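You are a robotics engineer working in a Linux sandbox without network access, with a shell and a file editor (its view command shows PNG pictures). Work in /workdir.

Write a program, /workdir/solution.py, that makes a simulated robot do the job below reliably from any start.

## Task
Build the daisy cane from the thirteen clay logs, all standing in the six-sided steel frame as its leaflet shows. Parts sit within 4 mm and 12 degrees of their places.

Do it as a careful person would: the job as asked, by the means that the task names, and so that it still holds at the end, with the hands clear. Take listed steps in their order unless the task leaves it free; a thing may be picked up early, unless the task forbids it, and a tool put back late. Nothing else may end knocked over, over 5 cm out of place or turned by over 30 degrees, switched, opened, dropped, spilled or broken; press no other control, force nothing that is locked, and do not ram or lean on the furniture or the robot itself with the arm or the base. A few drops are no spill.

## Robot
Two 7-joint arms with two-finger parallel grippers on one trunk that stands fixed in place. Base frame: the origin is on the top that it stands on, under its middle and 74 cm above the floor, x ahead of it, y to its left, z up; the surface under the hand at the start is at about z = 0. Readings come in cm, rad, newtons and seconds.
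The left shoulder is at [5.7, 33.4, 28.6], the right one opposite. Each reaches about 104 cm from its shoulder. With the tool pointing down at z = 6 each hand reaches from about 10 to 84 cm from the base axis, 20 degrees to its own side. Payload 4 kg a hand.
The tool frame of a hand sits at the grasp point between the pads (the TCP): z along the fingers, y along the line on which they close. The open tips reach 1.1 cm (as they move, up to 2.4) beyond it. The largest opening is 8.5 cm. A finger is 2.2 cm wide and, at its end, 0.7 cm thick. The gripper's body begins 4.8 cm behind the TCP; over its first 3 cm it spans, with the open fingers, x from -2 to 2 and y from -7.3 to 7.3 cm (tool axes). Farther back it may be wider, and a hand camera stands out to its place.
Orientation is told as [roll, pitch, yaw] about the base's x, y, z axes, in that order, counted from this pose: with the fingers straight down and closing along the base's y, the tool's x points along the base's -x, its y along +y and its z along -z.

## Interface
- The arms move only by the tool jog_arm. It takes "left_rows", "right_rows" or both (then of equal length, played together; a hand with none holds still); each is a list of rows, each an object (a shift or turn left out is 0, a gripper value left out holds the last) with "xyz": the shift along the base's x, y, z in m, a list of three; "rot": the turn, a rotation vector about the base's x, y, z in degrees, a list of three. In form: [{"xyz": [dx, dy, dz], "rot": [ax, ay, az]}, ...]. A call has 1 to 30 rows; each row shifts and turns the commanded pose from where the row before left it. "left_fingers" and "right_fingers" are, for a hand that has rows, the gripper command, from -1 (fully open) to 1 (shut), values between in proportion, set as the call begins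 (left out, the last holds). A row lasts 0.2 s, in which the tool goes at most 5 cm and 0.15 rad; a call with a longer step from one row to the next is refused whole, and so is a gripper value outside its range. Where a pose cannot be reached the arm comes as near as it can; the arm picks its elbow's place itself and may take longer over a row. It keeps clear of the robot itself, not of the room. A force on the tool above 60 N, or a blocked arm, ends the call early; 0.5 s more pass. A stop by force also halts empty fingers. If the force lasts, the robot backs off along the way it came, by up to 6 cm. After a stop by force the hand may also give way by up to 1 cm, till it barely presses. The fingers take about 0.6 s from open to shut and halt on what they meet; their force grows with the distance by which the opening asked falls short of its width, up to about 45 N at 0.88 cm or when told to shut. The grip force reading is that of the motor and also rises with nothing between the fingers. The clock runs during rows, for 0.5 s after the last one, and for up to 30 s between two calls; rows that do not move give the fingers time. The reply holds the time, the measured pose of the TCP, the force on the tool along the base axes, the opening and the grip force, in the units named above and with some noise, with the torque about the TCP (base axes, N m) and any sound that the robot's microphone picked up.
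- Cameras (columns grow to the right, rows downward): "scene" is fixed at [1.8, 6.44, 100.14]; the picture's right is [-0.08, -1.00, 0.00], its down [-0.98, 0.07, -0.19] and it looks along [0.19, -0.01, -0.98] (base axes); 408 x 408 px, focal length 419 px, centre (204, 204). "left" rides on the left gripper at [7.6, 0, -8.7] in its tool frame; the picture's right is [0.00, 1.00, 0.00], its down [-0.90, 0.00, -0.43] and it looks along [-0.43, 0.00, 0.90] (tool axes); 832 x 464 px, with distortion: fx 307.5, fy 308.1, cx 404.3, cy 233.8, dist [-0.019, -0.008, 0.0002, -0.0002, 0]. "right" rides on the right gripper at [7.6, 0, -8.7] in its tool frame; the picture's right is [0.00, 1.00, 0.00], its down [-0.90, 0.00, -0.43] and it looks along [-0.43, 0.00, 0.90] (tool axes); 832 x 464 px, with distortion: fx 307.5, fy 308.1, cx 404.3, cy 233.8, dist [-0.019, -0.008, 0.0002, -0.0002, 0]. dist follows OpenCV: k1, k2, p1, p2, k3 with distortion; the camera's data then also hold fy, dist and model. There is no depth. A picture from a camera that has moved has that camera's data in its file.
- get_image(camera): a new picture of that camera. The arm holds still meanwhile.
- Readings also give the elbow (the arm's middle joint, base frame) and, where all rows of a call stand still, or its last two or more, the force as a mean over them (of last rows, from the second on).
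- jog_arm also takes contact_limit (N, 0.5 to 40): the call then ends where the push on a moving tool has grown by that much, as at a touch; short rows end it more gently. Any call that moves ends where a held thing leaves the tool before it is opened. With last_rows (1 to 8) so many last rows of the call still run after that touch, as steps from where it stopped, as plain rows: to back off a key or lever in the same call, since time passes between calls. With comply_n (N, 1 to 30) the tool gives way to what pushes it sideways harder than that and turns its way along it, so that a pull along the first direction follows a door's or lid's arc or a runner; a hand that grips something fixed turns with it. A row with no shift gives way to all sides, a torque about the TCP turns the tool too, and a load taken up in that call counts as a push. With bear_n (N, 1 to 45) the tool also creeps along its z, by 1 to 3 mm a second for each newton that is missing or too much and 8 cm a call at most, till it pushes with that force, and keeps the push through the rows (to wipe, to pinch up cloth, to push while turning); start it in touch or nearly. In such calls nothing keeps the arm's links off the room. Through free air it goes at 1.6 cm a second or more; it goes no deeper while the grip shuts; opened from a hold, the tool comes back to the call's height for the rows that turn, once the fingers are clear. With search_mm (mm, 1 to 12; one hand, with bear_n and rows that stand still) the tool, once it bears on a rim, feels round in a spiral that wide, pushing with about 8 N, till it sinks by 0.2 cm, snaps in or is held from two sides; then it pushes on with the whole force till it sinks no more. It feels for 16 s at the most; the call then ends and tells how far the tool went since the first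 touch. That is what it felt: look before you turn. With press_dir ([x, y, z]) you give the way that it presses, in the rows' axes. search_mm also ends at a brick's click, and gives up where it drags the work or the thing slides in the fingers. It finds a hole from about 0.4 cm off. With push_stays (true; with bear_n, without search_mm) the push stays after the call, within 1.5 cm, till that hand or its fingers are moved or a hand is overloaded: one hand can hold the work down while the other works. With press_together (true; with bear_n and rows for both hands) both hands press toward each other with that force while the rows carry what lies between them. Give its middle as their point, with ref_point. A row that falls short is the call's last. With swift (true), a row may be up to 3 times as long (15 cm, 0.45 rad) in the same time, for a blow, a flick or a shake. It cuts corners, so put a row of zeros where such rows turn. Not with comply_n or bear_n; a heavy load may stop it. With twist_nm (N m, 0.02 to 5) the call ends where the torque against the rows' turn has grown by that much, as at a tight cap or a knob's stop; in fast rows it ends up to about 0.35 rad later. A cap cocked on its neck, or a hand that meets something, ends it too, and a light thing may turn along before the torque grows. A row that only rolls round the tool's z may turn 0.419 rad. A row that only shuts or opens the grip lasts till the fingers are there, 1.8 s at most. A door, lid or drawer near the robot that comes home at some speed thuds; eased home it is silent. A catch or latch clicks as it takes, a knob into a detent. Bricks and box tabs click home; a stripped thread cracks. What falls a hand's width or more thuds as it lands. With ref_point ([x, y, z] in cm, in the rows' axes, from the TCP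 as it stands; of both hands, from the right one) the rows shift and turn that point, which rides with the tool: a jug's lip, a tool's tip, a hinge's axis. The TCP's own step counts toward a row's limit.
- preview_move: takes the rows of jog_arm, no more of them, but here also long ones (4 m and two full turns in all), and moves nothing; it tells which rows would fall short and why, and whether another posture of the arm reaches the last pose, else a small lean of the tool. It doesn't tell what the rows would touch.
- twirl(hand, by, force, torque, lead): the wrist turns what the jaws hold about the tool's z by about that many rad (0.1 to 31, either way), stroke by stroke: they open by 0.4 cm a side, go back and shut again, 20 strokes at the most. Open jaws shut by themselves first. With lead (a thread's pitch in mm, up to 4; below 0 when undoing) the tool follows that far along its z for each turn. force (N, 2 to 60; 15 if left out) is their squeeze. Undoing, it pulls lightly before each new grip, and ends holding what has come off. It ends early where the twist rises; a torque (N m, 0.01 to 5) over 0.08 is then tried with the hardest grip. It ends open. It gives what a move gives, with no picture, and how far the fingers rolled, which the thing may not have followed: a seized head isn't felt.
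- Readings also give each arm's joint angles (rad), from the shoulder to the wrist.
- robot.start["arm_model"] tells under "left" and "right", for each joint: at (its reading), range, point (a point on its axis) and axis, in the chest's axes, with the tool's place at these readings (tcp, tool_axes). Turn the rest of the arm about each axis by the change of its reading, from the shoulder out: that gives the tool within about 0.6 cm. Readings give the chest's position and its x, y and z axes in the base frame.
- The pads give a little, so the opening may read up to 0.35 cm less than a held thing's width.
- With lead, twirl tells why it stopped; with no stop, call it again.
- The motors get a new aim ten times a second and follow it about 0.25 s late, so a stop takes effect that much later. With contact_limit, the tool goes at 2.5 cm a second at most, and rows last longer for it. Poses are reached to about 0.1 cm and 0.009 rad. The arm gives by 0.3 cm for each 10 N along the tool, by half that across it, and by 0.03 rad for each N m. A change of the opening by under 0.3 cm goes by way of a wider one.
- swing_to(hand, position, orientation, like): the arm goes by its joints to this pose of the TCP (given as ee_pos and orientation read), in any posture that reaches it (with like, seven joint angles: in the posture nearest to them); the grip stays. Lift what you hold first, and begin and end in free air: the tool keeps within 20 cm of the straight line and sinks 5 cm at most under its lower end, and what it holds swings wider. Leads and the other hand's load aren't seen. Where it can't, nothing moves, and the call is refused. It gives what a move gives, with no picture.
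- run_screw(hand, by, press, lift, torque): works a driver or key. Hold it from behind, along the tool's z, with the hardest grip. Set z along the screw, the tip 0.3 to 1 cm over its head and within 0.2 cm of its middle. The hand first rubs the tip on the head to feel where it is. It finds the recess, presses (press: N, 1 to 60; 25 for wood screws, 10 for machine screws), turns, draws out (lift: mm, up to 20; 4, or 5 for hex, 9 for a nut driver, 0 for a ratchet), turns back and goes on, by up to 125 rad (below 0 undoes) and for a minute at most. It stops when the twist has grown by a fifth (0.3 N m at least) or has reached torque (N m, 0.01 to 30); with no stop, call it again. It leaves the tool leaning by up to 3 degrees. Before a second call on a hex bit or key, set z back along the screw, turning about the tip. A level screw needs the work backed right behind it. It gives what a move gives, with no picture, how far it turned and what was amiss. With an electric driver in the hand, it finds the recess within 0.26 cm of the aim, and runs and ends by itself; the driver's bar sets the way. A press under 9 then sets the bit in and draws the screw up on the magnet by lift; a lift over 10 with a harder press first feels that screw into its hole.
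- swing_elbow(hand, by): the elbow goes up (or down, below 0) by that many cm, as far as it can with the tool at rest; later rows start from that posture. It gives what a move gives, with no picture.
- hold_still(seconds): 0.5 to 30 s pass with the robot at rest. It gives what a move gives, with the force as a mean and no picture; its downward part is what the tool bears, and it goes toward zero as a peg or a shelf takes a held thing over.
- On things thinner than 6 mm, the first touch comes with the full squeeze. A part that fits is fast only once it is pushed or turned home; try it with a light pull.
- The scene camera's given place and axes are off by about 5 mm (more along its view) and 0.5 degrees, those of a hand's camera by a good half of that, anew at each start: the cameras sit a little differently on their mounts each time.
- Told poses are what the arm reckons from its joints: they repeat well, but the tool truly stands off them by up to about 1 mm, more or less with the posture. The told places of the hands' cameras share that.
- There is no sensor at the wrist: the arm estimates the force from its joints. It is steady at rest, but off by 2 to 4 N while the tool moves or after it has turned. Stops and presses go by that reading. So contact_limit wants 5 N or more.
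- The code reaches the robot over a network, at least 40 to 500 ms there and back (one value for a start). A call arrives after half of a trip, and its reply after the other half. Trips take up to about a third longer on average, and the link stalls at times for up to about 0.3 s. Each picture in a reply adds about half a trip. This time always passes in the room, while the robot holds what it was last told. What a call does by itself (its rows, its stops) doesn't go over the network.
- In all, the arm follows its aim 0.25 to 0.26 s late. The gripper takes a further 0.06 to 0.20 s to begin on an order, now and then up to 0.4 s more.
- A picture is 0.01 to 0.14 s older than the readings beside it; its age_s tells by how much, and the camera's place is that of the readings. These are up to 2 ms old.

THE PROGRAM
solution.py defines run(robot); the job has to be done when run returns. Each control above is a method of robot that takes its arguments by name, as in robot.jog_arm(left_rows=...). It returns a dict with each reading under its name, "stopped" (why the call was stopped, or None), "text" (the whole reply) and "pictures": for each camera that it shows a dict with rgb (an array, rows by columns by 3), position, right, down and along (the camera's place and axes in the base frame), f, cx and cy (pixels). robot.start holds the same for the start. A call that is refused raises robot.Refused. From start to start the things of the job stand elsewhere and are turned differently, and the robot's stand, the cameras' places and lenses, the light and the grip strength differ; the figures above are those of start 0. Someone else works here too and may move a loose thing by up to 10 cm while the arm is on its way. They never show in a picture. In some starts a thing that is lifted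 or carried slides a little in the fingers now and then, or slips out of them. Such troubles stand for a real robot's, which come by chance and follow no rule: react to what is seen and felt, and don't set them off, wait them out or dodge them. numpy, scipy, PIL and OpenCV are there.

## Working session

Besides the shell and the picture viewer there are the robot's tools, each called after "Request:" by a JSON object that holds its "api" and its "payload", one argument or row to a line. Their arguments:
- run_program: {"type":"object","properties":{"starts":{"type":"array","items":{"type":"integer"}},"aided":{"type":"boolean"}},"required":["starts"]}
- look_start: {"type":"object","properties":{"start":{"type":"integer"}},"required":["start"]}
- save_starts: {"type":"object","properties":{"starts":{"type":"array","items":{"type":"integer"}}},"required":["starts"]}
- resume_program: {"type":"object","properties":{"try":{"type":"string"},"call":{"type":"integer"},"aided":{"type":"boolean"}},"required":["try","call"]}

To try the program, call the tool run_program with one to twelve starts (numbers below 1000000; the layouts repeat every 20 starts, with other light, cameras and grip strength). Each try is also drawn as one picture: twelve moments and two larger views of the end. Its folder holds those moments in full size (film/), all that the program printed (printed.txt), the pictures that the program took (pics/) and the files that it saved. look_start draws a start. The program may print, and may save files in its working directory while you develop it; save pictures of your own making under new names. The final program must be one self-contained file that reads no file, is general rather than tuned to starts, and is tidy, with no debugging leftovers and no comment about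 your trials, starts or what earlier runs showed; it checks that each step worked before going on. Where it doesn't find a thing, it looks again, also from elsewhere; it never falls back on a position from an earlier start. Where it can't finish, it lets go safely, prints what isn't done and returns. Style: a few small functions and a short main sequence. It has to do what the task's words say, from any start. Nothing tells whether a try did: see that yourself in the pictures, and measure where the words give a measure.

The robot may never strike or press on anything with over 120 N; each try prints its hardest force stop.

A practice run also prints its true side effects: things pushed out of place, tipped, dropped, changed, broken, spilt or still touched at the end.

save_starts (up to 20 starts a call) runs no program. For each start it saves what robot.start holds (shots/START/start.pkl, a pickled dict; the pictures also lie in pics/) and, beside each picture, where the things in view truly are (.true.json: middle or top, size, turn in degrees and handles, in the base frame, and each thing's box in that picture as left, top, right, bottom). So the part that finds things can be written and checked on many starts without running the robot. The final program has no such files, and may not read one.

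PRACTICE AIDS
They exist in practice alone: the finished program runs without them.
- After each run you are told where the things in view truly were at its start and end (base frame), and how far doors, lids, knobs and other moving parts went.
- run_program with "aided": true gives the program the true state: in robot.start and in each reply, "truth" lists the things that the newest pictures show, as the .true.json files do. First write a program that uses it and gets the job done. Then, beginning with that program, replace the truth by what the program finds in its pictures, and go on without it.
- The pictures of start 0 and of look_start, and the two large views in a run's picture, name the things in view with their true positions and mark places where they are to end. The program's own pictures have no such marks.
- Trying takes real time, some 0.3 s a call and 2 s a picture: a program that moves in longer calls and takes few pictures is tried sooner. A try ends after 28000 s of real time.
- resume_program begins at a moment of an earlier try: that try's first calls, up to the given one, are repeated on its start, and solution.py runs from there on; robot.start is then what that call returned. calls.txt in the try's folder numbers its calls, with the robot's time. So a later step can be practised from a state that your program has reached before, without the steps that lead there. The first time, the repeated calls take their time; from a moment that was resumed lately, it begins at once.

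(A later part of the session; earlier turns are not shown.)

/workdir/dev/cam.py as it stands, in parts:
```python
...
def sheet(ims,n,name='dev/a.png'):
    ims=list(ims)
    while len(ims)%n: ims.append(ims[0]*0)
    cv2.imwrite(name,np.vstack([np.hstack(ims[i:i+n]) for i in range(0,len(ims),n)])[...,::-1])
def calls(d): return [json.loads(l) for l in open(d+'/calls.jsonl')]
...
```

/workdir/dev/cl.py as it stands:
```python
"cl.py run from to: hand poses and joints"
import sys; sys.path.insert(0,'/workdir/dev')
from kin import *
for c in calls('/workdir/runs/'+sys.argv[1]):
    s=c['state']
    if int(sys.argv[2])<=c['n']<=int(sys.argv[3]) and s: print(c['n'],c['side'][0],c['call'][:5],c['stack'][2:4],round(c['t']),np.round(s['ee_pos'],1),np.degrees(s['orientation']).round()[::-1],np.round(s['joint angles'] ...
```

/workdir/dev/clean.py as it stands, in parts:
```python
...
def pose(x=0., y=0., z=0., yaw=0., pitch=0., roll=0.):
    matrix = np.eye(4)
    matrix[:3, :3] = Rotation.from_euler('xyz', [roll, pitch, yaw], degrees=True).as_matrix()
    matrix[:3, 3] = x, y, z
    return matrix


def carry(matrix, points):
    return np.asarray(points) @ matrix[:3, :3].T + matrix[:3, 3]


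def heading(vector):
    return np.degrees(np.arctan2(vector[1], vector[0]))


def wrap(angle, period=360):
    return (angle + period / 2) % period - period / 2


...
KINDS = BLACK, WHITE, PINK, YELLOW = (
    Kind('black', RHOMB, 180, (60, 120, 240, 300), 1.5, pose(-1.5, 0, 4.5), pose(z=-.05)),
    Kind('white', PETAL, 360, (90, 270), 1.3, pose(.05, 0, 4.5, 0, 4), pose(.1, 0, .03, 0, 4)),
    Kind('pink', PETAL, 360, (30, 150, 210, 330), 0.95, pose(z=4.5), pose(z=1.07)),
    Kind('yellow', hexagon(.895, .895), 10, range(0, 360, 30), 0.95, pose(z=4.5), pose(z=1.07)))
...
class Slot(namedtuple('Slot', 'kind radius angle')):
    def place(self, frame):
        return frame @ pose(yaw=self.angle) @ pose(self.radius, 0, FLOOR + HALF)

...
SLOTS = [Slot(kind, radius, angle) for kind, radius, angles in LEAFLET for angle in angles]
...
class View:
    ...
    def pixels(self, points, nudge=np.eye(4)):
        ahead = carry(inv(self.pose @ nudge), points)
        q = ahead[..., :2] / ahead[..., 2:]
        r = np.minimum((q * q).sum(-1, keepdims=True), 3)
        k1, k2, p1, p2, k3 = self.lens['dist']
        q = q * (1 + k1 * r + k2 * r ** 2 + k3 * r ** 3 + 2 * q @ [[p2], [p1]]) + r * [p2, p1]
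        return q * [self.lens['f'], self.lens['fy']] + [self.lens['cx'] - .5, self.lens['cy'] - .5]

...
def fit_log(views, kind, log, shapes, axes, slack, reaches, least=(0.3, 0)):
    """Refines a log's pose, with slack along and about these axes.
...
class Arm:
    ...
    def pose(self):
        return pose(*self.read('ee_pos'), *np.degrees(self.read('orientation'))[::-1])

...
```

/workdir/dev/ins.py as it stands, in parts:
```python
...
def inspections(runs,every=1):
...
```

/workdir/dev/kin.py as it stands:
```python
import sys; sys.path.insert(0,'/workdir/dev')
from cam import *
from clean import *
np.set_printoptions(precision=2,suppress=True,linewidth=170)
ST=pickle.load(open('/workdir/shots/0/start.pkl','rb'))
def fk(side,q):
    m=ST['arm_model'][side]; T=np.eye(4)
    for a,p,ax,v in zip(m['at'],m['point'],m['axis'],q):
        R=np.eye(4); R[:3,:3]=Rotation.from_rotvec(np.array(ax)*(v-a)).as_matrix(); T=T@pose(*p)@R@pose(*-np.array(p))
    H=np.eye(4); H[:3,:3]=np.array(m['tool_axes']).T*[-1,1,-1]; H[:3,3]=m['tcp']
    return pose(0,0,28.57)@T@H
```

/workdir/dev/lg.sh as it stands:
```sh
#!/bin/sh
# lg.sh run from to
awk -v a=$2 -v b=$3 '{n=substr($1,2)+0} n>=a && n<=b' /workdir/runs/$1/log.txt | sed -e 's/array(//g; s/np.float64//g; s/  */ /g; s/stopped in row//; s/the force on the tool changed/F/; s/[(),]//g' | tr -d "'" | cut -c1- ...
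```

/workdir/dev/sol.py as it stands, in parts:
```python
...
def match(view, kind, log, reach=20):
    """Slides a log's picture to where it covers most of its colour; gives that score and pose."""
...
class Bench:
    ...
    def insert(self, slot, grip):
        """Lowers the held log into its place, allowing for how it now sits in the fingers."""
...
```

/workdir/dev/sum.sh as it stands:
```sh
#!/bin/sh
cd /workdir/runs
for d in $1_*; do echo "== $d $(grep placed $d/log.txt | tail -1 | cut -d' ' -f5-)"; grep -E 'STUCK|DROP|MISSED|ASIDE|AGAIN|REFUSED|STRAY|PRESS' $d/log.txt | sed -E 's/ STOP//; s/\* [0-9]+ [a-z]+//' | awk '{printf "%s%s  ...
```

```bash
cd /workdir; dev/sum.sh 022; grep -c blocked runs/022*/log.txt; export PYTHONPATH=dev:$PYTHONPATH OMP_NUM_THREADS=1; python3 dev/elb.py 022; grep -n -m12 -E 'REFUSED' runs/022_start52/log.txt | cut -c1-330
```

```text
== 022_start52 0.4/0.3 0.3/0.2 0.4/0.2 0.4/0.2 0.5/0.3 0.3/0.1 0.3/0.3 0.3/0.3 0.3/0.0 0.3/0.3 0.3/0.3
ASIDE[152] ASIDE[187] ASIDE[281] ASIDE[345] ASIDE[506] ASIDE[604] AGAIN[688] AGAIN[756] ASIDE[790] REFUSED[791] REFUSED[792] REFUSED[792] ASIDE[792] REFUSED[793] REFUSED[793] ASIDE[793] REFUSED[794] REFUSED[794] ASIDE[794] REFUSED[795] REFUSED[795] ASIDE[795] REFUSED[796] REFUSED[796] ASIDE[796] REFUSED[797] REFUSED[797] ASIDE[797] REFUSED[798] REFUSED[798] ASIDE[798] REFUSED[799] REFUSED[799] ASI
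== 022_start53 0.2/0.1 0.7/0.6 0.3/0.1 0.1/0.1 0.9/0.1 0.5/0.1 0.2/0.2 0.3/0.0 0.4/0.0 0.4/0.3 0.2/0.1 0.2/0.1 0.3/0.4
REFUSED[161] ASIDE[169] REFUSED[170] ASIDE[238] REFUSED[325] ASIDE[361] AGAIN[566] ASIDE[620] REFUSED[631] MISSED[680] 
== 022_start54 0.2/0.2 0.2/0.1 0.3/0.1 0.1/0.1 0.3/0.4 0.5/0.4 0.1/0.2 0.2/0.2 0.1/0.3 0.2/0.3 0.1/0.2 0.2/0.2 0.2/0.3
ASIDE[128] ASIDE[325] REFUSED[354] ASIDE[362] REFUSED[363] ASIDE[427] ASIDE[461] MISSED[528] ASIDE[588] REFUSED[591] ASIDE[591] AGAIN[640] ASIDE[696] ASIDE[734] ASIDE[803] AGAIN[918] AGAIN[933] ASIDE[992] REFUSED[995] ASIDE[995] 
== 022_start55 0.1/0.3 0.5/0.5 0.2/0.1 0.3/0.2 1.0/0.2 0.3/0.3 0.2/0.0 0.2/0.2 0.3/0.3 0.4/0.4 0.1/0.2 0.2/0.2 0.2/0.1
ASIDE[113] ASIDE[173] ASIDE[261] ASIDE[353] REFUSED[364] REFUSED[413] ASIDE[421] REFUSED[422] ASIDE[583] ASIDE[710] REFUSED[721] ASIDE[803] AGAIN[822] AGAIN[840] AGAIN[856] 
== 022_start56 0.3/0.1 0.1/0.1 0.2/0.1 0.1/0.2 0.5/0.2 0.5/0.4 0.5/0.0 0.4/0.1 0.3/0.3 0.3/0.0 0.3/0.2 0.4/0.4 0.4/0.4
ASIDE[88] ASIDE[325] MISSED[421] ASIDE[504] ASIDE[539] AGAIN[701] DROP[735] MISSED[735] MISSED[759] AGAIN[768] ASIDE[800] REFUSED[802] REFUSED[810] 
== 022_start57 0.2/0.2 0.2/0.1 0.2/0.1 0.2/0.2 0.4/0.2 0.3/0.1 0.2/0.3 0.1/0.1 0.3/0.4 0.2/0.4 0.3/0.4 0.2/0.2 0.2/0.2
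ASIDE[175] ASIDE[201] ASIDE[226] ASIDE[256] ASIDE[341] ASIDE[370] REFUSED[372] REFUSED[372] ASIDE[372] ASIDE[492] REFUSED[494] REFUSED[494] ASIDE[494] ASIDE[584] AGAIN[703] ASIDE[792] REFUSED[794] REFUSED[794] ASIDE[794] REFUSED[804] 
== 022_start58 0.2/0.2 0.3/0.2 0.1/0.1 0.1/0.2 0.1/0.1 0.2/0.1 0.3/0.3 0.3/0.1 0.3/0.0 0.3/0.0 0.3/0.1 0.3/0.3 0.2/0.6
ASIDE[85] ASIDE[151] ASIDE[341] REFUSED[344] ASIDE[344] AGAIN[523] ASIDE[644] STUCK[687] 
== 022_start59 0.4/0.2 0.3/0.3 0.1/0.1 0.3/0.2 0.2/0.1 0.6/0.5 0.3/0.2 0.3/0.2 0.2/0.3 0.3/0.4 0.3/0.5 0.5/0.5 0.2/0.4
ASIDE[233] MISSED[330] MISSED[356] ASIDE[385] ASIDE[423] ASIDE[543] ASIDE[625] ASIDE[650] ASIDE[678] REFUSED[681] ASIDE[681] 
runs/022_start52/log.txt:0
runs/022_start53/log.txt:0
runs/022_start54/log.txt:0
runs/022_start55/log.txt:0
runs/022_start56/log.txt:0
runs/022_start57/log.txt:0
runs/022_start58/log.txt:0
runs/022_start59/log.txt:0
022_start52 0 elbow gap 14 194 lower wrist 24 j3 1190 ['stand_aside'] [ 0.7  0.4 -0.8  1.9 -2.7 -1.   1.9]
022_start55 10 elbow gap 15 25 park wrist 16 j3 365 ['inspect'] [ 1.2  0.8 -0.5  1.3  0.4  1.2 -1.8]
022_start56 -5 elbow gap 10 332 lower wrist 26 j3 99 ['inspect'] [-0.6  0.8 -0.7  2.2 -0.4  1.   2.5]
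022_start57 0 elbow gap 19 382 rise wrist 26 j3 382 ['inspect'] [-0.2  0.8 -0.7  2.2 -0.6  0.8  2.5]
022_start58 10 elbow gap 15 577 park wrist 16 j3 517 ['insert'] [ 0.4  0.4 -0.3  2.   0.2  0.8  2.8]
022_start59 5 elbow gap 20 321 park wrist 21 j3 383 ['pick'] [ 1.2  0.9  0.8  2.2  1.2 -0.2  1. ]
j 7 0:0.01(108) 1:0.01(48) 1.5:0.01(65) 2:0.01(42) 2.3:0.01(41) 2.5:0.01(54) 2.7:0.04(25) 2.9:0.13(3)
j 6 0:0.13(2) 0.2:0.08(2) 0.3:0.07(3) 0.4:0.01(13) 0.5:0.01(48) 0.6:0.01(138) 0.8:0.01(180)
244:[791] REFUSED swing_to ['travel', 'stand_aside', 'fill'] {'position': [14.66, -3.39, 18.0], 'orientation': [0.0, 0.0, 2.59]} it found no way there; nothing moved
245:[792] REFUSED swing_to ['travel', 'stand_aside', 'fill'] {'position': [18.32, -12.16, 18.0], 'orientation': [0.0, 0.0, -0.0]} it found no way there; nothing moved
246:[792] REFUSED swing_to ['travel', 'stand_aside', 'fill'] {'position': [33.82, -12.18, 15.0], 'orientation': [0.0, -0.52, -0.0]} it found no way there; nothing moved
248:[793] REFUSED swing_to ['travel', 'stand_aside', 'fill'] {'position': [15.28, -11.07, 18.0], 'orientation': [0.0, 0.0, -0.35]} it found no way there; nothing moved
249:[793] REFUSED swing_to ['travel', 'stand_aside', 'fill'] {'position': [29.83, -16.39, 15.0], 'orientation': [-0.0, -0.52, -0.35]} it found no way there; nothing moved
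251:[794] REFUSED swing_to ['travel', 'stand_aside', 'fill'] {'position': [20.54, -20.5, 18.0], 'orientation': [0.0, 0.0, 0.52]} it found no way there; nothing moved
252:[794] REFUSED swing_to ['travel', 'stand_aside', 'fill'] {'position': [33.97, -12.77, 15.0], 'orientation': [-0.0, -0.52, 0.52]} it found no way there; nothing moved
254:[795] REFUSED swing_to ['travel', 'stand_aside', 'fill'] {'position': [14.51, -19.66, 18.0], 'orientation': [0.0, 0.0, 0.17]} it found no way there; nothing moved
255:[795] REFUSED swing_to ['travel', 'stand_aside', 'fill'] {'position': [29.78, -17.0, 15.0], 'orientation': [0.0, -0.52, 0.17]} it found no way there; nothing moved
257:[796] REFUSED swing_to ['travel', 'stand_aside', 'fill'] {'position': [14.76, -8.11, 18.0], 'orientation': [0.0, 0.0, -0.35]} it found no way there; nothing moved
258:[796] REFUSED swing_to ['travel', 'stand_aside', 'fill'] {'position': [29.32, -13.43, 15.0], 'orientation': [-0.0, -0.52, -0.35]} it found no way there; nothing moved
260:[797] REFUSED swing_to ['travel', 'stand_aside', 'fill'] {'position': [13.99, -16.71, 18.0], 'orientation': [0.0, 0.0, 0.17]} it found no way there; nothing moved
```

```bash
cd /workdir; sed -n 383,425p dev/sol.py; dev/lg.sh 022_start52 770 792; python3 dev/cl.py 022_start52 776 796; grep -n PICK runs/022_start52/log.txt | tail -11
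```

```text
    def __init__(self, robot, side):
        self.robot, self.side, self.sign = robot, side, 1 if side == 'left' else -1
        self.shoulder = np.array([6, 33 * self.sign, 28.6])
        self.reply, self.mount, self.frame = robot.start, np.eye(4), None
        self.aim = self.pose()

    def read(self, name):
        return np.array(self.reply[f'{self.side}_{name}'])

    def pose(self):
        return pose(*self.read('ee_pos'), *np.degrees(self.read('orientation'))[::-1])

    def holds(self):
        return self.read('gripper_force') > 5 and 1 < self.read('grip_width') < 4

    def posture(self, goal):
        """The joint angles for a pose, with the elbow up."""
        wrist = carry(goal, WRIST) - self.shoulder
        elbow = np.arccos(np.clip((wrist @ wrist - UPPER_ARM ** 2 - FOREARM ** 2) / (2 * UPPER_ARM * FOREARM), -1, 1))
        lift = (np.arctan2(norm(wrist[:2]), wrist[2])
                - np.arctan2(FOREARM * np.sin(elbow), UPPER_ARM + FOREARM * np.cos(elbow)))
        forearm = pose(yaw=heading(wrist), pitch=np.degrees(lift + elbow))
        twist, bend, roll = Rotation.from_matrix((inv(forearm) @ goal @ pose(roll=180))[:3, :3]).as_euler('ZYZ')
        if abs(twist) > np.pi / 2:
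            twist, bend, roll = wrap(twist, np.pi), -bend, wrap(roll + np.pi, 2 * np.pi)
        swivel = np.radians(heading(wrist))
        return np.array([-self.sign * swivel, lift, 0, elbow, self.sign * twist, bend, self.sign * roll])

    def arrive(self, goal, control, **arguments):
        """Makes a call and tells whether the hand got to the goal."""
        try:
            self.reply = control(**arguments)
        except self.robot.Refused:
            return False
        off = self.pose() - goal
        there = not self.reply['stopped'] and norm(off[:, 3]) < 0.5 and norm(off[:, :3]) < 0.06
        if not there: say('short', (self.pose() - goal)[:3, 3].round(2))  #DEV
        self.aim = goal if there else self.pose()
        return there

    def swing(self, goal):
        return self.arrive(goal, self.robot.swing_to, hand=self.side, position=goal[:3, 3].tolist(),
[774] placed 0.3/0.3 0.3/0.2 0.6/0.2 0.3/0.2 0.6/0.3 0.2/0.1 0.4/0.3 0.3/0.3 0.2/0.3 0.1/0.0 0.2/0.3
[774] * 11 pink 
[780] fit recognise 0.96 1.0 [ 0.03 -0.05 -0.02] -61 90
[780] PICK pink [ 39. -18.4 1.4] lying
[780] way left 1 7.7 [148 60 0] 2.39
[787] fit pick 0.85 0.98 [ 0.04 -0.1  -0.02] -62 90
[789] grip 2022.8 [ 0.16 -0.06 -2.07] tilt 90 w 2.31 26.4
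[790] lift 2024.7 [ 0.18 0.03 -2.07] tilt 90 w 2.31 26.6
[790] ASIDE [ 35. -12.2 1.8] -0.3 [ 0 -30 0]
[791] REFUSED swing_to [travel stand_aside fill] {position: [14.66 -3.39 18.0] orientation: [0.0 0.0 2.59]} it found no way there; nothing moved
[792] REFUSED swing_to [travel stand_aside fill] {position: [18.32 -12.16 18.0] orientation: [0.0 0.0 -0.0]} it found no way there; nothing moved
[792] REFUSED swing_to [travel stand_aside fill] {position: [33.82 -12.18 15.0] orientation: [0.0 -0.52 -0.0]} it found no way there; nothing moved
[792] ASIDE [ 30.9 -16.8 1.8] 0.8 [-20 -30 0]
776 l jog_a ['look', 'look_from'] 1990 [35.8  9.  37. ] [ 0. 22.  0.] [ 0.48  0.4  -0.06  1.22 -0.18  1.85  2.57] 
778 l swing ['travel', 'look_from'] 1999 [ 37.5 -15.6  12.9] [121.  25.   0.] [ 0.99  0.58  0.01  1.79 -0.08  0.33  0.11] 
779 l jog_a ['look', 'look_from'] 2001 [ 37.5 -15.6  13. ] [121.  25.   0.] [ 0.99  0.58  0.01  1.79 -0.08  0.33  0.11] 
781 l jog_a ['rise', 'travel'] 2003 [ 37.5 -15.7  15.1] [121.  25.   0.] [ 0.99  0.55  0.01  1.77 -0.07  0.39  0.1 ] 
782 l swing ['travel', 'reach_over'] 2007 [14.6 -3.3 18. ] [148.   0.  -0.] [ 1.34  0.31  0.    1.94  0.    0.89 -0.78] 
783 l swing ['travel', 'reach_over'] 2013 [ 37.5 -17.5  15. ] [149.  60.   0.] [ 1.34  0.71  0.01  2.11 -0.96 -0.83  0.3 ] 
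784 l jog_a ['travel', 'reach_over'] 2014 [ 37.5 -17.4  10.5] [149.  60.   0.] [ 1.33  0.83 -0.    2.11 -0.88 -0.91  0.18] 
785 l jog_a ['settle', 'reach_over'] 2016 [ 37.5 -17.4   5.2] [148.  60.  -0.] [ 1.31  0.98 -0.03  2.08 -0.82 -1.01  0.09] 
786 l jog_a ['look', 'pick'] 2017 [ 37.5 -17.4   5.2] [148.  60.  -0.] [ 1.31  0.98 -0.03  2.08 -0.82 -1.01  0.09] 
788 l jog_a ['lower', 'pick'] 2020 [ 37.5 -17.5   2.6] [148.  60.  -0.] [ 1.31  1.05 -0.03  2.06 -0.8  -1.04  0.05] 
789 l jog_a ['pinch', 'pick'] 2023 [ 37.5 -17.5   2.6] [148.  60.  -0.] [ 1.31  1.05 -0.03  2.06 -0.8  -1.04  0.05] 
790 l jog_a ['rise', 'pick'] 2025 [ 37.5 -17.5  10.1] [148.  60.  -0.] [ 1.33  0.85 -0.01  2.1  -0.88 -0.93  0.18] 
791 l jog_a ['rise', 'travel'] 2027 [ 37.5 -17.4  15. ] [148.  60.  -0.] [ 1.34  0.72  0.    2.11 -0.96 -0.84  0.3 ] 
792 l jog_a ['travel', 'stand_aside'] 2030 [14.6 -3.4 18. ] [149.   0.   0.] [ 0.73  0.44 -0.83  1.92 -2.75 -0.95  1.95] 
793 l jog_a ['rise', 'travel'] 2033 [14.6 -3.3 18. ] [149.   0.   0.] [ 0.73  0.44 -0.83  1.92 -2.75 -0.95  1.95] 
794 l jog_a ['rise', 'travel'] 2035 [14.6 -3.3 18. ] [149.   0.   0.] [ 0.73  0.44 -0.83  1.92 -2.75 -0.95  1.95] 
795 l jog_a ['rise', 'travel'] 2037 [14.6 -3.3 18. ] [149.   0.   0.] [ 0.73  0.44 -0.83  1.92 -2.75 -0.95  1.95] 
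796 l jog_a ['rise', 'travel'] 2039 [14.6 -3.3 18. ] [149.   0.   0.] [ 0.73  0.44 -0.83  1.92 -2.75 -0.95  1.95] 
215:[709] PICK pink [ 16.8 -26.4   1.8] [99  0  0]
226:[738] PICK pink [ 43.4 -19.8   1.8] [164   0   0]
238:[780] PICK pink [ 39.  -18.4   1.4] lying
308:[833] PICK pink [ 39.1 -18.4   1.4] lying
378:[889] PICK pink [ 39.  -18.3   1.4] lying
448:[943] PICK pink [ 38.9 -18.3   1.4] lying
520:[1014] PICK pink [ 38.9 -18.3   1.4] lying
590:[1067] PICK pink [ 38.8 -18.3   1.4] lying
660:[1122] PICK pink [ 38.7 -18.3   1.4] lying
730:[1175] PICK pink [ 38.7 -18.3   1.4] lying
800:[1231] PICK pink [ 38.6 -18.4   1.4] lying
```

```bash
cd /workdir; dev/lg.sh 022_start52 808 846 | cut -c1-150 | head -40; python3 dev/cl.py 022_start52 810 830
```

```text
[808] REFUSED swing_to [travel stand_aside fill] {position: [8.61 -13.86 18.0] orientation: [0.0 0.0 -0.18]} it found no way there; nothing moved
[808] REFUSED swing_to [travel stand_aside fill] {position: [23.88 -16.58 15.0] orientation: [0.0 -0.52 -0.18]} it found no way there; nothing moved
[808] ASIDE [ 25. -16.8 1.8] 0.7 [-130 -30 0]
[809] REFUSED swing_to [travel stand_aside fill] {position: [35.77 -4.02 18.0] orientation: [0.0 0.0 -2.27]} it found no way there; nothing moved
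[809] REFUSED swing_to [travel stand_aside fill] {position: [25.79 -15.88 15.0] orientation: [0.0 -0.52 -2.27]} it found no way there; nothing moved
[809] ASIDE [33.5 -9.6 1.8] 1.2 [-90 -30 0]
[810] REFUSED swing_to [travel stand_aside fill] {position: [33.52 7.1 18.0] orientation: [0.0 0.0 -1.57]} it found no way there; nothing moved
[810] REFUSED swing_to [travel stand_aside fill] {position: [33.5 -8.4 15.0] orientation: [0.0 -0.52 -1.57]} it found no way there; nothing moved
[810] ASIDE [ 35. -12.2 1.8] 1.6 [-120 -30 0]
[811] REFUSED swing_to [travel stand_aside fill] {position: [43.35 2.25 18.0] orientation: [0.0 0.0 -2.1]} it found no way there; nothing moved
[811] REFUSED swing_to [travel stand_aside fill] {position: [35.58 -11.16 15.0] orientation: [0.0 -0.52 -2.1]} it found no way there; nothing moved
[812] REFUSED swing_to [travel stand_aside fill] {position: [14.64 -3.36 18.0] orientation: [0.0 0.0 2.59]} it found no way there; nothing moved
[827] placed 0.4/0.3 0.3/0.2 0.4/0.2 0.4/0.2 0.6/0.3 0.3/0.1 0.3/0.3 0.3/0.3 0.4/0.3 0.3/0.0 0.2/0.3
[827] * 11 pink 
[833] fit recognise 0.96 1.0 [ 0.06 -0.08 -0.02] -61 90
[833] PICK pink [ 39.1 -18.4 1.4] lying
[833] way left 1 7.7 [148 60 0] 2.39
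[843] fit pick 0.85 0.98 [ 0.08 -0.13 -0.02] -61 90
[845] grip 2162.2 [ 0.08 -0.04 -2.07] tilt 90 w 2.31 25.9
[846] lift 2164.1 [ 0.15 -0.  -2.07] tilt 90 w 2.31 26.3
[846] ASIDE [ 35. -12.2 1.8] -0.3 [ 0 -30 0]
810 l jog_a ['rise', 'travel'] 2071 [14.6 -3.3 18. ] [149.   0.   0.] [ 0.73  0.44 -0.83  1.92 -2.75 -0.95  1.95] 
811 l jog_a ['rise', 'travel'] 2074 [14.6 -3.3 18. ] [149.   0.   0.] [ 0.73  0.44 -0.83  1.92 -2.75 -0.95  1.95] 
812 l jog_a ['rise', 'travel'] 2076 [14.6 -3.3 18. ] [149.   0.   0.] [ 0.73  0.44 -0.83  1.92 -2.75 -0.95  1.95] 
813 l swing ['travel', 'stand_aside'] 2083 [ 37.5 -17.4  15. ] [149.  60.   0.] [ 1.33  0.72 -0.    2.11 -0.96 -0.84  0.3 ] 
814 l jog_a ['travel', 'stand_aside'] 2084 [ 37.5 -17.4  10.5] [149.  60.   0.] [ 1.32  0.84 -0.02  2.11 -0.88 -0.92  0.18] 
815 l jog_a ['lower', 'stand_aside'] 2091 [ 37.5 -17.4   2.7] [149.  60.   0.] [ 1.32  1.05 -0.02  2.06 -0.8  -1.04  0.04] 
816 l jog_a ['let_go', 'fill'] 2092 [ 37.5 -17.4   2.7] [149.  60.   0.] [ 1.32  1.05 -0.02  2.06 -0.8  -1.04  0.04] 
817 l jog_a ['rise', 'let_go'] 2094 [ 37.5 -17.4   5.8] [149.  60.   0.] [ 1.32  0.96 -0.02  2.09 -0.83 -1.    0.09] 
818 l jog_a ['rise', 'let_go'] 2096 [ 37.5 -17.4   9.7] [149.  60.   0.] [ 1.33  0.86 -0.01  2.11 -0.87 -0.94  0.16] 
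819 l jog_a ['rise', 'travel'] 2098 [ 37.5 -17.4  15.1] [149.  60.   0.] [ 1.34  0.71  0.01  2.11 -0.96 -0.84  0.29] 
820 l swing ['travel', 'inspect'] 2104 [14.7 -3.4 18. ] [149.   0.  -0.] [ 1.32  0.31 -0.02  1.93  0.01  0.9  -0.8 ] 
821 l swing ['travel', 'inspect'] 2106 [26.5  4.4 15. ] [149.   0.   0.] [ 0.97  0.32  0.03  2.05 -0.01  0.77 -0.38] 
822 l jog_a ['travel', 'inspect'] 2108 [26.5  4.4 10.5] [149.   0.  -0.] [ 0.96  0.42  0.03  2.11 -0.02  0.62 -0.38] 
823 l jog_a ['look', 'inspect'] 2109 [26.5  4.4 10.5] [149.   0.  -0.] [ 0.96  0.42  0.03  2.11 -0.02  0.62 -0.38] 
825 l swing ['travel', 'inspect'] 2111 [23.4 -0.8 10.5] [149.   0.  -0.] [ 1.09  0.46 -0.01  2.02  0.01  0.66 -0.55] 
826 l jog_a ['look', 'inspect'] 2113 [23.4 -0.7 10.5] [149.   0.  -0.] [ 1.09  0.46 -0.01  2.02  0.01  0.66 -0.55] 
828 l swing ['travel', 'look_from'] 2124 [35.8  9.  37.1] [ 0. 22.  0.] [ 0.48  0.41 -0.08  1.21 -0.17  1.85  2.57] 
829 l jog_a ['look', 'look_from'] 2125 [35.8  9.  37.1] [ 0. 22.  0.] [ 0.48  0.41 -0.08  1.21 -0.17  1.85  2.57] 
```

```bash
cd /workdir; cat > dev/ref.py <<'E'
import sys,glob,re; sys.path.insert(0,'/workdir/dev')
from kin import *
for pre in sys.argv[1:]:
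  for d in sorted(glob.glob(f'/workdir/runs/{pre}_*')):
    cs={c['n']:c for c in calls(d)}; last=None; k=0
    for l in open(d+'/log.txt'):
        m=re.match(r"\[(\d+)\] REFUSED swing_to (\[.*?\]) (\{.*\}) (.*)",l)
        if not m: continue
        n=int(m[1]); g=eval(m[3])
        while not cs[n]['state']: n-=1
        s=cs[n]['state']; k+=1
        if k>8: break
        print(d[-2:],n,cs[n]['side'][0],eval(m[2])[1][:6],'H' if s['gripper_force']>5 and s['grip_width']<4 else '-',np.round(s['ee_pos']).astype(int),np.degrees(s['orientation']).round()[:0:-1].astype(int),np.round(s['joint angles'],1),'->',np.round(g['position']).astype(int),np.degrees(g['orientation']).round()[:0:-1].astype(int),m[4][:16])
E
python3 dev/ref.py 017 019 021 022
```

```text
25 144 l look_f - [36 16 37] [ 0 22] [ 0.4  0.3 -0.   1.3 -0.1  1.8  2.7] -> [ 7 23 13] [-21  25] it found no way 
25 153 r reach_ - [18 14 18] [144   0] [ 1.3  0.5  0.   1.6 -0.   1.  -2. ] -> [ 5 24 15] [143 -30] it found no way 
30 416 l reach_ - [35  0 30] [180   0] [ 0.8  0.3 -0.   1.5  0.   1.3 -0.9] -> [ 12 -24  13] [-119    0] it found no way 
30 416 l reach_ - [35  0 30] [180   0] [ 0.8  0.3 -0.   1.5  0.   1.3 -0.9] -> [ 12 -24  13] [-149    0] it found no way 
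30 416 l reach_ - [35  0 30] [180   0] [ 0.8  0.3 -0.   1.5  0.   1.3 -0.9] -> [ 12 -24  13] [121   0] it found no way 
30 416 l reach_ - [35  0 30] [180   0] [ 0.8  0.3 -0.   1.5  0.   1.3 -0.9] -> [ 12 -24  13] [-59   0] it found no way 
30 416 l reach_ - [35  0 30] [180   0] [ 0.8  0.3 -0.   1.5  0.   1.3 -0.9] -> [ 12 -24  13] [-89   0] it found no way 
30 416 l reach_ - [35  0 30] [180   0] [ 0.8  0.3 -0.   1.5  0.   1.3 -0.9] -> [ 12 -24  13] [-179    0] it found no way 
33 206 r reach_ - [35  0 30] [180   0] [ 0.8  0.3 -0.   1.5  0.   1.3 -0.9] -> [ 7 22 12] [100   0] it found no way 
33 206 r reach_ - [35  0 30] [180   0] [ 0.8  0.3 -0.   1.5  0.   1.3 -0.9] -> [ 7 22 12] [-140    0] it found no way 
33 206 r reach_ - [35  0 30] [180   0] [ 0.8  0.3 -0.   1.5  0.   1.3 -0.9] -> [ 7 22 12] [40  0] it found no way 
44 280 r stand_ H [45  6 18] [132   0] [ 0.8  0.7  0.   1.3 -0.   1.2 -1.6] -> [ 4 21 18] [160   0] it found no way 
44 288 r inspec - [29 11 15] [160  60] [ 1.6  0.9  0.   1.5  0.9  1.4 -2.5] -> [ 4 21 18] [160   0] it found no way 
45 197 l look_f - [36 16 37] [ 0 22] [ 0.3  0.3 -0.1  1.3 -0.1  1.8  2.7] -> [ 7 23 13] [-22  25] it found no way 
45 206 r reach_ - [17 14 18] [143   0] [ 1.3  0.5  0.   1.6  0.   1.  -2. ] -> [ 5 24 15] [143 -30] it found no way 
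45 693 l stand_ H [ 28 -11  15] [-90 -30] [ 0.2  0.7 -1.1  2.1 -2.1 -0.4 -0.4] -> [28  4 18] [-91   0] it found no way 
45 693 l stand_ H [ 28 -11  15] [-90 -30] [ 0.2  0.7 -1.1  2.1 -2.1 -0.4 -0.4] -> [ 10 -18  18] [-100    0] it found no way 
45 693 l stand_ H [ 28 -11  15] [-90 -30] [ 0.2  0.7 -1.1  2.1 -2.1 -0.4 -0.4] -> [14  9 15] [-100   60] it found no way 
45 694 l stand_ H [ 28 -11  15] [-90 -30] [ 0.2  0.7 -1.1  2.1 -2.1 -0.4 -0.4] -> [28  4 18] [-91   0] it found no way 
45 694 l stand_ H [ 28 -11  15] [-90 -30] [ 0.2  0.7 -1.1  2.1 -2.1 -0.4 -0.4] -> [ 17 -13  18] [-91   0] it found no way 
45 694 l stand_ H [ 28 -11  15] [-90 -30] [ 0.2  0.7 -1.1  2.1 -2.1 -0.4 -0.4] -> [17 13 15] [-91  60] it found no way 
47 594 l look_f - [41  9 37] [ 0 22] [ 0.4  0.5 -0.1  1.  -0.2  1.9  2.6] -> [ 9 29 13] [-51  25] it found no way 
47 594 l look_f - [41  9 37] [ 0 22] [ 0.4  0.5 -0.1  1.  -0.2  1.9  2.6] -> [12 26 13] [-51  25] it found no way 
47 926 l stand_ H [ 17 -22  18] [-38   0] [ 1.4  0.7 -0.   1.3  0.   1.2  2.4] -> [  8 -22  18] [-170    0] it found no way 
47 926 l stand_ H [ 17 -22  18] [-38   0] [ 1.4  0.7 -0.   1.3  0.   1.2  2.4] -> [ 34 -17  15] [-170   60] it found no way 
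49 142 r stand_ H [24 12 18] [0 0] [ 1.2  0.5 -0.1  1.6  0.   1.   1.9] -> [ 8 22 18] [170   0] it found no way 
49 142 r stand_ H [24 12 18] [0 0] [ 1.2  0.5 -0.1  1.6  0.   1.   1.9] -> [34 17 15] [170  60] it found no way 
49 297 l stand_ H [31 -4 18] [-84   0] [ 1.   0.5  0.   1.7 -0.   1.  -2.7] -> [  4 -21  18] [-160    0] it found no way 
49 305 l inspec - [ 29 -12  15] [-160   60] [ 1.6  0.9  0.   1.5  0.9  1.4 -2.5] -> [  4 -21  18] [-160    0] it found no way 
49 666 l stand_ H [ 24 -20  18] [3 0] [ 1.2  0.7 -0.   1.3  0.   1.2  1.8] -> [  4 -23  18] [-160    0] it found no way 
49 666 l stand_ H [ 24 -20  18] [3 0] [ 1.2  0.7 -0.   1.3  0.   1.2  1.8] -> [ 29 -14  15] [-160   60] it found no way 
50 616 l stand_ H [  9 -12  18] [160   0] [ 1.5  0.5 -0.   1.7  0.   1.  -1.1] -> [ 34 -21  15] [160  60] it found no way 
50 695 l reach_ - [ 14 -22  13] [42 25] [ 1.2  0.7 -0.   1.6 -0.6  0.8  1.6] -> [ 12 -24  13] [-121    0] it found no way 
50 695 l reach_ - [ 14 -22  13] [42 25] [ 1.2  0.7 -0.   1.6 -0.6  0.8  1.6] -> [ 12 -24  13] [-92   0] it found no way 
50 695 l reach_ - [ 14 -22  13] [42 25] [ 1.2  0.7 -0.   1.6 -0.6  0.8  1.6] -> [ 12 -24  13] [-152    0] it found no way 
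50 695 l reach_ - [ 14 -22  13] [42 25] [ 1.2  0.7 -0.   1.6 -0.6  0.8  1.6] -> [ 12 -24  13] [119   0] it found no way 
50 695 l reach_ - [ 14 -22  13] [42 25] [ 1.2  0.7 -0.   1.6 -0.6  0.8  1.6] -> [ 12 -24  13] [-61   0] it found no way 
50 695 l reach_ - [ 14 -22  13] [42 25] [ 1.2  0.7 -0.   1.6 -0.6  0.8  1.6] -> [ 12 -24  13] [178   0] it found no way 
51 151 r stand_ H [22 10 18] [-128    0] [ 1.2  0.5  0.   1.6  0.   1.  -0.3] -> [-1 26 18] [130   0] it found no way 
51 151 r stand_ H [22 10 18] [-128    0] [ 1.2  0.5  0.   1.6  0.   1.  -0.3] -> [16  5 15] [130  60] it found no way 
51 159 r stand_ H [ 35 -44  18] [-70   0] [-0.4  0.2 -0.   2.1  0.   0.8  2.3] -> [17 29 18] [91  0] it found no way 
51 159 r stand_ H [ 35 -44  18] [-70   0] [-0.4  0.2 -0.   2.1  0.   0.8  2.3] -> [17  2 15] [91 60] it found no way 
51 160 r stand_ H [ 35 -44  18] [-70   0] [-0.4  0.2 -0.   2.1  0.   0.8  2.3] -> [-3 25 18] [140   0] it found no way 
51 160 r stand_ H [ 35 -44  18] [-70   0] [-0.4  0.2 -0.   2.1  0.   0.8  2.3] -> [18  8 15] [140  60] it found no way 
51 177 r stand_ H [ 36 -37  18] [-67   0] [-0.2  0.2 -0.1  2.1  0.   0.8  2.1] -> [-4 27 18] [130   0] it found no way 
51 177 r stand_ H [ 36 -37  18] [-67   0] [-0.2  0.2 -0.1  2.1  0.   0.8  2.1] -> [13  6 15] [130  60] it found no way 
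52 791 l stand_ H [ 38 -17  15] [148  60] [ 1.3  0.7  0.   2.1 -1.  -0.8  0.3] -> [15 -3 18] [148   0] it found no way 
52 792 l stand_ H [15 -3 18] [149   0] [ 0.7  0.4 -0.8  1.9 -2.7 -1.   1.9] -> [ 18 -12  18] [0 0] it found no way 
52 792 l stand_ H [15 -3 18] [149   0] [ 0.7  0.4 -0.8  1.9 -2.7 -1.   1.9] -> [ 34 -12  15] [  0 -30] it found no way 
52 793 l stand_ H [15 -3 18] [149   0] [ 0.7  0.4 -0.8  1.9 -2.7 -1.   1.9] -> [ 15 -11  18] [-20   0] it found no way 
52 793 l stand_ H [15 -3 18] [149   0] [ 0.7  0.4 -0.8  1.9 -2.7 -1.   1.9] -> [ 30 -16  15] [-20 -30] it found no way 
52 794 l stand_ H [15 -3 18] [149   0] [ 0.7  0.4 -0.8  1.9 -2.7 -1.   1.9] -> [ 21 -20  18] [30  0] it found no way 
52 794 l stand_ H [15 -3 18] [149   0] [ 0.7  0.4 -0.8  1.9 -2.7 -1.   1.9] -> [ 34 -13  15] [ 30 -30] it found no way 
52 795 l stand_ H [15 -3 18] [149   0] [ 0.7  0.4 -0.8  1.9 -2.7 -1.   1.9] -> [ 15 -20  18] [10  0] it found no way 
53 161 l reach_ - [22 -4 15] [57 25] [ 0.9  0.4  0.   2.1 -0.7  0.7  1.9] -> [ 13 -22  18] [65  0] it found no way 
53 170 l stand_ H [20 -9 15] [ 65 -30] [ 1.4  0.8 -0.   1.4  0.3  1.5  0.5] -> [ 13 -23  18] [65  0] it found no way 
53 325 r reach_ - [35  0 30] [-180    0] [ 0.8  0.3 -0.   1.5  0.   1.3 -0.9] -> [ 7 22 12] [-140    0] it found no way 
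53 631 r inspec - [35 20 15] [179  60] [ 1.5  0.9  0.   1.6  1.2  1.1 -2.4] -> [ 8 20 18] [180   0] it found no way 
54 354 l reach_ - [35  0 30] [-180    0] [ 0.8  0.3 -0.   1.5  0.   1.3 -0.9] -> [ 19 -31  18] [7 0] it found no way 
54 363 l stand_ H [ 34 -29  15] [  7 -30] [ 1.4  1.  -0.   0.9  0.6  1.3  1.5] -> [ 19 -31  18] [7 0] it found no way 
54 591 r stand_ H [13  0 18] [-180    0] [ 1.3  0.2 -0.1  2.   0.   0.9 -1.4] -> [40  0 15] [-180   60] it found no way 
54 995 l stand_ H [  8 -10  18] [140   0] [ 1.5  0.4 -0.   1.7  0.   1.  -0.8] -> [ 29 -28  15] [140  60] it found no way 
55 364 r inspec - [38 22 15] [-180   60] [ 1.5  0.9  0.   1.5  1.2  1.1 -2.3] -> [11 22 18] [-180    0] it found no way 
55 413 r reach_ - [30 30 15] [-82  25] [ 1.1  0.8 -0.   1.3 -0.4  0.7  0.8] -> [15 26 18] [25  0] it found no way 
55 422 r stand_ H [29 33 15] [ 25 -30] [ 1.4  0.9 -0.   1.2  0.6  0.9  1.8] -> [15 26 18] [25  0] it found no way 
55 721 r inspec - [38 22 15] [-180   60] [ 1.5  0.9  0.   1.4  1.2  1.1 -2.3] -> [11 22 18] [-180    0] it found no way 
56 802 l stand_ H [44 -9 18] [-115    0] [ 0.8  0.7  0.   1.2 -0.   1.2 -2. ] -> [  7 -21  18] [-170    0] it found no way 
56 810 l inspec - [ 33 -16  15] [-170   60] [ 1.6  0.9  0.   1.5  1.1  1.3 -2.4] -> [  7 -21  18] [-170    0] it found no way 
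57 372 r stand_ H [ 9 16 18] [3 0] [ 1.5  0.5 -0.   1.5  0.   1.1  1.7] -> [-4 27 18] [150   0] it found no way 
57 372 r stand_ H [ 9 16 18] [3 0] [ 1.5  0.5 -0.   1.5  0.   1.1  1.7] -> [19 13 15] [150  60] it found no way 
57 494 r stand_ H [30 21 18] [-129    0] [ 1.2  0.8  0.   1.1 -0.   1.3 -0.3] -> [ 3 22 18] [170   0] it found no way 
57 494 r stand_ H [30 21 18] [-129    0] [ 1.2  0.8  0.   1.1 -0.   1.3 -0.3] -> [29 17 15] [170  60] it found no way 
57 794 l stand_ H [  7 -17  18] [10  0] [ 1.5  0.6 -0.1  1.5  0.   1.1  1.4] -> [ -1 -26  18] [-130    0] it found no way 
57 794 l stand_ H [  7 -17  18] [10  0] [ 1.5  0.6 -0.1  1.5  0.   1.1  1.4] -> [17 -5 15] [-130   60] it found no way 
57 804 l inspec - [ 16 -10  15] [-140   60] [ 1.8  1.   0.   1.2  0.6  1.8 -2.6] -> [ -5 -27  18] [-140    0] it found no way 
58 344 r stand_ H [ 8 14 18] [-160    0] [ 1.5  0.5  0.   1.6 -0.   1.  -1.2] -> [34 23 15] [-160   60] it found no way 
59 681 r stand_ H [ 9 12 18] [-160    0] [ 1.5  0.5  0.   1.7 -0.   1.  -1.1] -> [34 21 15] [-160   60] it found no way 
```

```bash
cd /workdir; cat dev/ins.py; cat dev/pv.py; python3 - <<'E'
import json,glob,numpy as np
import sys; sys.path.insert(0,'dev')
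from clean import *
rows=[]
for d in sorted(glob.glob('runs/02[12]_*')+glob.glob('runs/019_*')):
    F=[json.loads(l) for l in open(d+'/fits.jsonl')]
    F=[f for f in F if f['who']=='inspect']
    for i in range(0,len(F),13):
        g=F[i:i+13]
        nplaced=sum(f['seen']>.3 and f['cover']>.35 for f in g)
        for k,f in enumerate(g[:6]):
            L=np.array(f['log']); t=f['true']
            if t and norm(L[:3,3]-t['centre'])<1.2:
                rows.append((int(d[-2:]),f['n'],k,nplaced,norm(L[:2,3]-t['centre'][:2]),wrap(heading(L[:,0])-t['yaw'],180),f['seen'],f['cover']))
R=np.array(rows); np.set_printoptions(suppress=True,precision=2,linewidth=150)
for k in range(6):
    for enc in (0,1):
        r=R[(R[:,2]==k)&((R[:,3]>6)==enc)]
        print(k,enc,len(r),'pos',np.percentile(r[:,4],[50,95,100]),'ang',np.percentile(abs(r[:,5]),[50,95,100]),'seen',np.percentile(r[:,6],[0,5,50]),'cover',np.percentile(r[:,7],[0,5,50]))
print(R[np.argsort(-np.maximum(R[:,4]/.4,abs(R[:,5])/12))[:15]])
E
```

```text
import sys; sys.path.insert(0,'/workdir/dev')
from kin import *
def inspections(runs,every=1):
    for d in sorted(sum([glob.glob(f'/workdir/runs/{r}*') for r in runs],[])):
        K=pickle.load(open(d+'/keep.pkl','rb')); S=[s for s in shots(d) if s['tag']==['inspect']]
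        for a,b in list(zip(S[::2],S[1::2]))[::-1][::every]:
            frame,mount=K[a['side']]; F=pose(*frame[:2,3].round()); T={}
            for s in SLOTS:
                L=[t for t in b['truth'] if s.kind.name in t['name'] and 'log' in t['name'] and norm(t['centre']-s.place(F)[:3,3])<1.2]
                if L: T[s]=frame@inv(F)@pose(*L[0]['centre'],L[0]['yaw'])
            yield d[14:],b['n'],[View(loadpic(s['file']),mount) for s in (a,b)],frame,T,b['truth']
if __name__=='__main__':
  res={}
  for d,n,views,frame,T,_ in inspections(sys.argv[1:],3):
    for name,slack in (('z.1',[.3,.3,.1,10]),('z.3',[.3,.3,.3,10]),('tight',[.15,.15,.2,6])):
        for s in T:
            P=s.place(frame); log=fit_log(views,s.kind,P,[(s.kind.top,1)],P,slack,(20,5,3),(.3,.35))
            if log is None: print('absent',name,d,n,s.kind.name,s.angle); continue
            e=[*carry(inv(T[s]),log[:3,3]),wrap(heading((inv(T[s])@log)[:,0]),s.kind.period)]
            res.setdefault((s.kind.name,name),[]).append(e)
            if norm(e[:2])>.22: print(name,d,n,s.kind.name,s.angle,np.array(e))
  for k,v in sorted(res.items()): v=np.array(v); print(k,len(v),v.mean(0),v.std(0),abs(v).max(0))
"pv.py run:n[:x0,y0,x1,y1,zoom] ... -> dev/a.png ; shows the pictures taken at (or next after) these calls"
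import sys; sys.path.insert(0,'/workdir/dev')
from cam import *
cols=int(sys.argv[1]); crop=[float(v) for v in sys.argv[2].split(',')]; ims=[]
for a in sys.argv[3:]:
    d,ns=a.split(':'); S=shots('/workdir/runs/'+d)
    for n in ns.split(','):
        if '-' in n: lo,hi=map(int,n.split('-')); L=[s for s in S if lo<=s['n']<=hi]
        else: L=[s for s in S if s['n']>=int(n)][:1]
        for s in L:
            im=gam(loadpic(s['file'])['rgb'])
            if len(crop)>1: x0,y0,x1,y1=map(int,crop[:4]); im=im[y0:y1,x0:x1]
            im=cv2.resize(im,None,fx=crop[-1],fy=crop[-1],interpolation=cv2.INTER_CUBIC if crop[-1]>1 else cv2.INTER_AREA)
            cv2.putText(im,f"{s['n']} {s['tag']}",(3,14),0,.45,(255,0,0),1); ims.append(im)
sheet(ims,cols,'/workdir/dev/a.png')
0 0 267 pos [0.09 0.16 0.19] ang [0.68 1.99 2.87] seen [0.47 0.5  0.64] cover [0.54 0.66 0.8 ]
0 1 335 pos [0.1  0.18 0.25] ang [0.91 2.8  5.77] seen [0.37 0.45 0.61] cover [0.58 0.7  0.84]
1 0 221 pos [0.1  0.17 0.22] ang [0.62 2.02 5.05] seen [0.43 0.5  0.62] cover [0.67 0.76 0.89]
1 1 335 pos [0.1  0.2  0.25] ang [0.79 4.25 8.17] seen [0.34 0.43 0.61] cover [0.71 0.79 0.88]
2 0 178 pos [0.09 0.19 0.23] ang [0.6  2.5  4.76] seen [0.46 0.52 0.63] cover [0.67 0.74 0.93]
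2 1 335 pos [0.1  0.2  0.28] ang [1.04 4.79 6.55] seen [0.37 0.45 0.61] cover [0.72 0.81 0.95]
3 0 131 pos [0.08 0.18 0.23] ang [0.6  1.78 3.96] seen [0.4  0.48 0.62] cover [0.64 0.74 0.88]
3 1 335 pos [0.09 0.21 0.37] ang [0.84 2.62 4.55] seen [0.36 0.46 0.62] cover [0.6 0.8 0.9]
4 0 88 pos [0.08 0.16 0.18] ang [0.81 1.73 2.17] seen [0.49 0.51 0.63] cover [0.47 0.58 0.73]
4 1 335 pos [0.1 0.2 0.4] ang [0.91 3.04 5.43] seen [0.4  0.46 0.62] cover [0.47 0.62 0.77]
5 0 40 pos [0.1  0.18 0.2 ] ang [0.86 2.51 3.59] seen [0.53 0.55 0.6 ] cover [0.45 0.51 0.72]
5 1 335 pos [0.1  0.27 0.34] ang [1.49 3.59 5.4 ] seen [0.39 0.47 0.62] cover [0.47 0.61 0.77]
[[ 55.   928.     4.    13.     0.4    0.24   0.49   0.77]
 [ 44.   541.     3.    12.     0.37   2.77   0.47   0.84]
 [ 35.   509.     5.    12.     0.34  -1.05   0.53   0.88]
 [ 40.   433.     5.    12.     0.34  -1.9    0.49   0.75]
 [ 35.   563.     5.    13.     0.32  -1.35   0.56   0.93]
 [ 59.   819.     5.    11.     0.31   0.38   0.49   0.84]
 [ 53.   717.     4.    13.     0.31  -0.58   0.44   0.74]
 [ 51.   750.     4.    11.     0.3    0.26   0.61   0.54]
 [ 35.   531.     5.    12.     0.3   -0.67   0.73   0.93]
 [ 57.   565.     5.     7.     0.29   0.99   0.69   0.9 ]
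 [ 57.   603.     5.     7.     0.29   0.65   0.68   0.91]
 [ 49.   851.     5.    12.     0.29  -1.2    0.5    0.68]
 [ 35.   416.     5.    10.     0.28  -0.06   0.65   0.91]
 [ 40.   495.     5.    13.     0.28  -2.7    0.43   0.77]
 [ 35.   385.     2.    10.     0.28   4.61   0.53   0.97]]
```

```bash
cd /workdir; python3 - <<'E'
import json,glob,numpy as np
import sys; sys.path.insert(0,'dev')
from clean import *
rows=[]
for d in sorted(glob.glob('runs/02[12]_*')+glob.glob('runs/019_*')):
    F=[json.loads(l) for l in open(d+'/fits.jsonl')]
    F=[f for f in F if f['who']=='inspect']
    for i in range(0,len(F),13):
        g=F[i:i+13]
        for k,f in enumerate(g):
            L=np.array(f['log']); t=f['true']
            there=bool(t and norm(L[:3,3]-t['centre'])<1.3)
            e=(L[:3,3]-t['centre'])@pose(yaw=t['yaw'])[:3,:3] if there else [0,0,0]
            rows.append((int(d[-2:]),f['n'],k,KINDS.index(SLOTS[k].kind),there,f['seen'],f['cover'],*e))
R=np.array(rows); np.set_printoptions(suppress=True,precision=2,linewidth=150)
for k in range(4):
    for th in (0,1):
        r=R[(R[:,3]==k)&(R[:,4]==th)]
        print(KINDS[k].name,th,len(r),'seen',np.percentile(r[:,5],[0,1,50,99,100]),'cover',np.percentile(r[:,6],[0,1,50,99,100]))
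print(R[(R[:,4]==0)&(R[:,6]>.1)&(R[:,5]>.2)][:30])
E
export PYTHONPATH=dev:$PYTHONPATH; cat > dev/t.py <<'E'
from ins import *
ims=[]
for d,n,views,frame,T,_ in inspections(['022_start55'],100):
    for v in views:
        im=cv2.resize(gam(v.lens['rgb']),None,fx=4,fy=4,interpolation=cv2.INTER_CUBIC)
        for s in SLOTS[:6]:
            P=s.place(frame); log=fit_log(views,s.kind,P,[(s.kind.top,1)],P,[.15,.15,.04,6],(20,5,3),(.3,.35))
            cv2.polylines(im,[np.int32((v.pixels(carry(log,s.kind.top))+.5)*4)],True,(255,0,0),1)
        c=np.int32(v.pixels(carry(frame,[0,0,4.5]))*4); ims.append(im[c[1]-420:c[1]+420,c[0]-420:c[0]+420])
sheet(ims,2,'/workdir/dev/a.png')
E
python3 dev/t.py
```

```text
black 0 707 seen [0.23 0.26 0.36 0.49 0.52] cover [-0.96 -0.9  -0.53 -0.05  0.1 ]
black 1 2935 seen [0.34 0.41 0.62 0.81 0.89] cover [0.45 0.57 0.86 1.   1.  ]
white 0 956 seen [0.09 0.13 0.24 0.36 0.39] cover [-1.   -1.   -0.74  0.05  0.13]
white 1 865 seen [0.58 0.65 0.78 0.9  0.91] cover [0.66 0.81 0.96 0.99 0.99]
pink 0 1406 seen [0.09 0.13 0.24 0.35 0.38] cover [-0.99 -0.98 -0.94 -0.91 -0.89]
pink 1 415 seen [0.59 0.64 0.73 0.83 0.86] cover [0.56 0.58 0.64 0.69 0.71]
yellow 0 578 seen [0.   0.01 0.23 0.38 0.49] cover [-0.95 -0.94 -0.79 -0.72 -0.7 ]
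yellow 1 29 seen [0.53 0.53 0.66 0.78 0.78] cover [0.66 0.66 0.78 0.89 0.9 ]
[[ 44.   323.     8.     1.     0.     0.28   0.13   0.     0.     0.  ]
 [ 49.    94.     6.     1.     0.     0.22   0.13   0.     0.     0.  ]
 [ 51.   256.     7.     1.     0.     0.23   0.12   0.     0.     0.  ]
 [ 59.   252.     5.     0.     0.     0.48   0.1    0.     0.     0.  ]]
```

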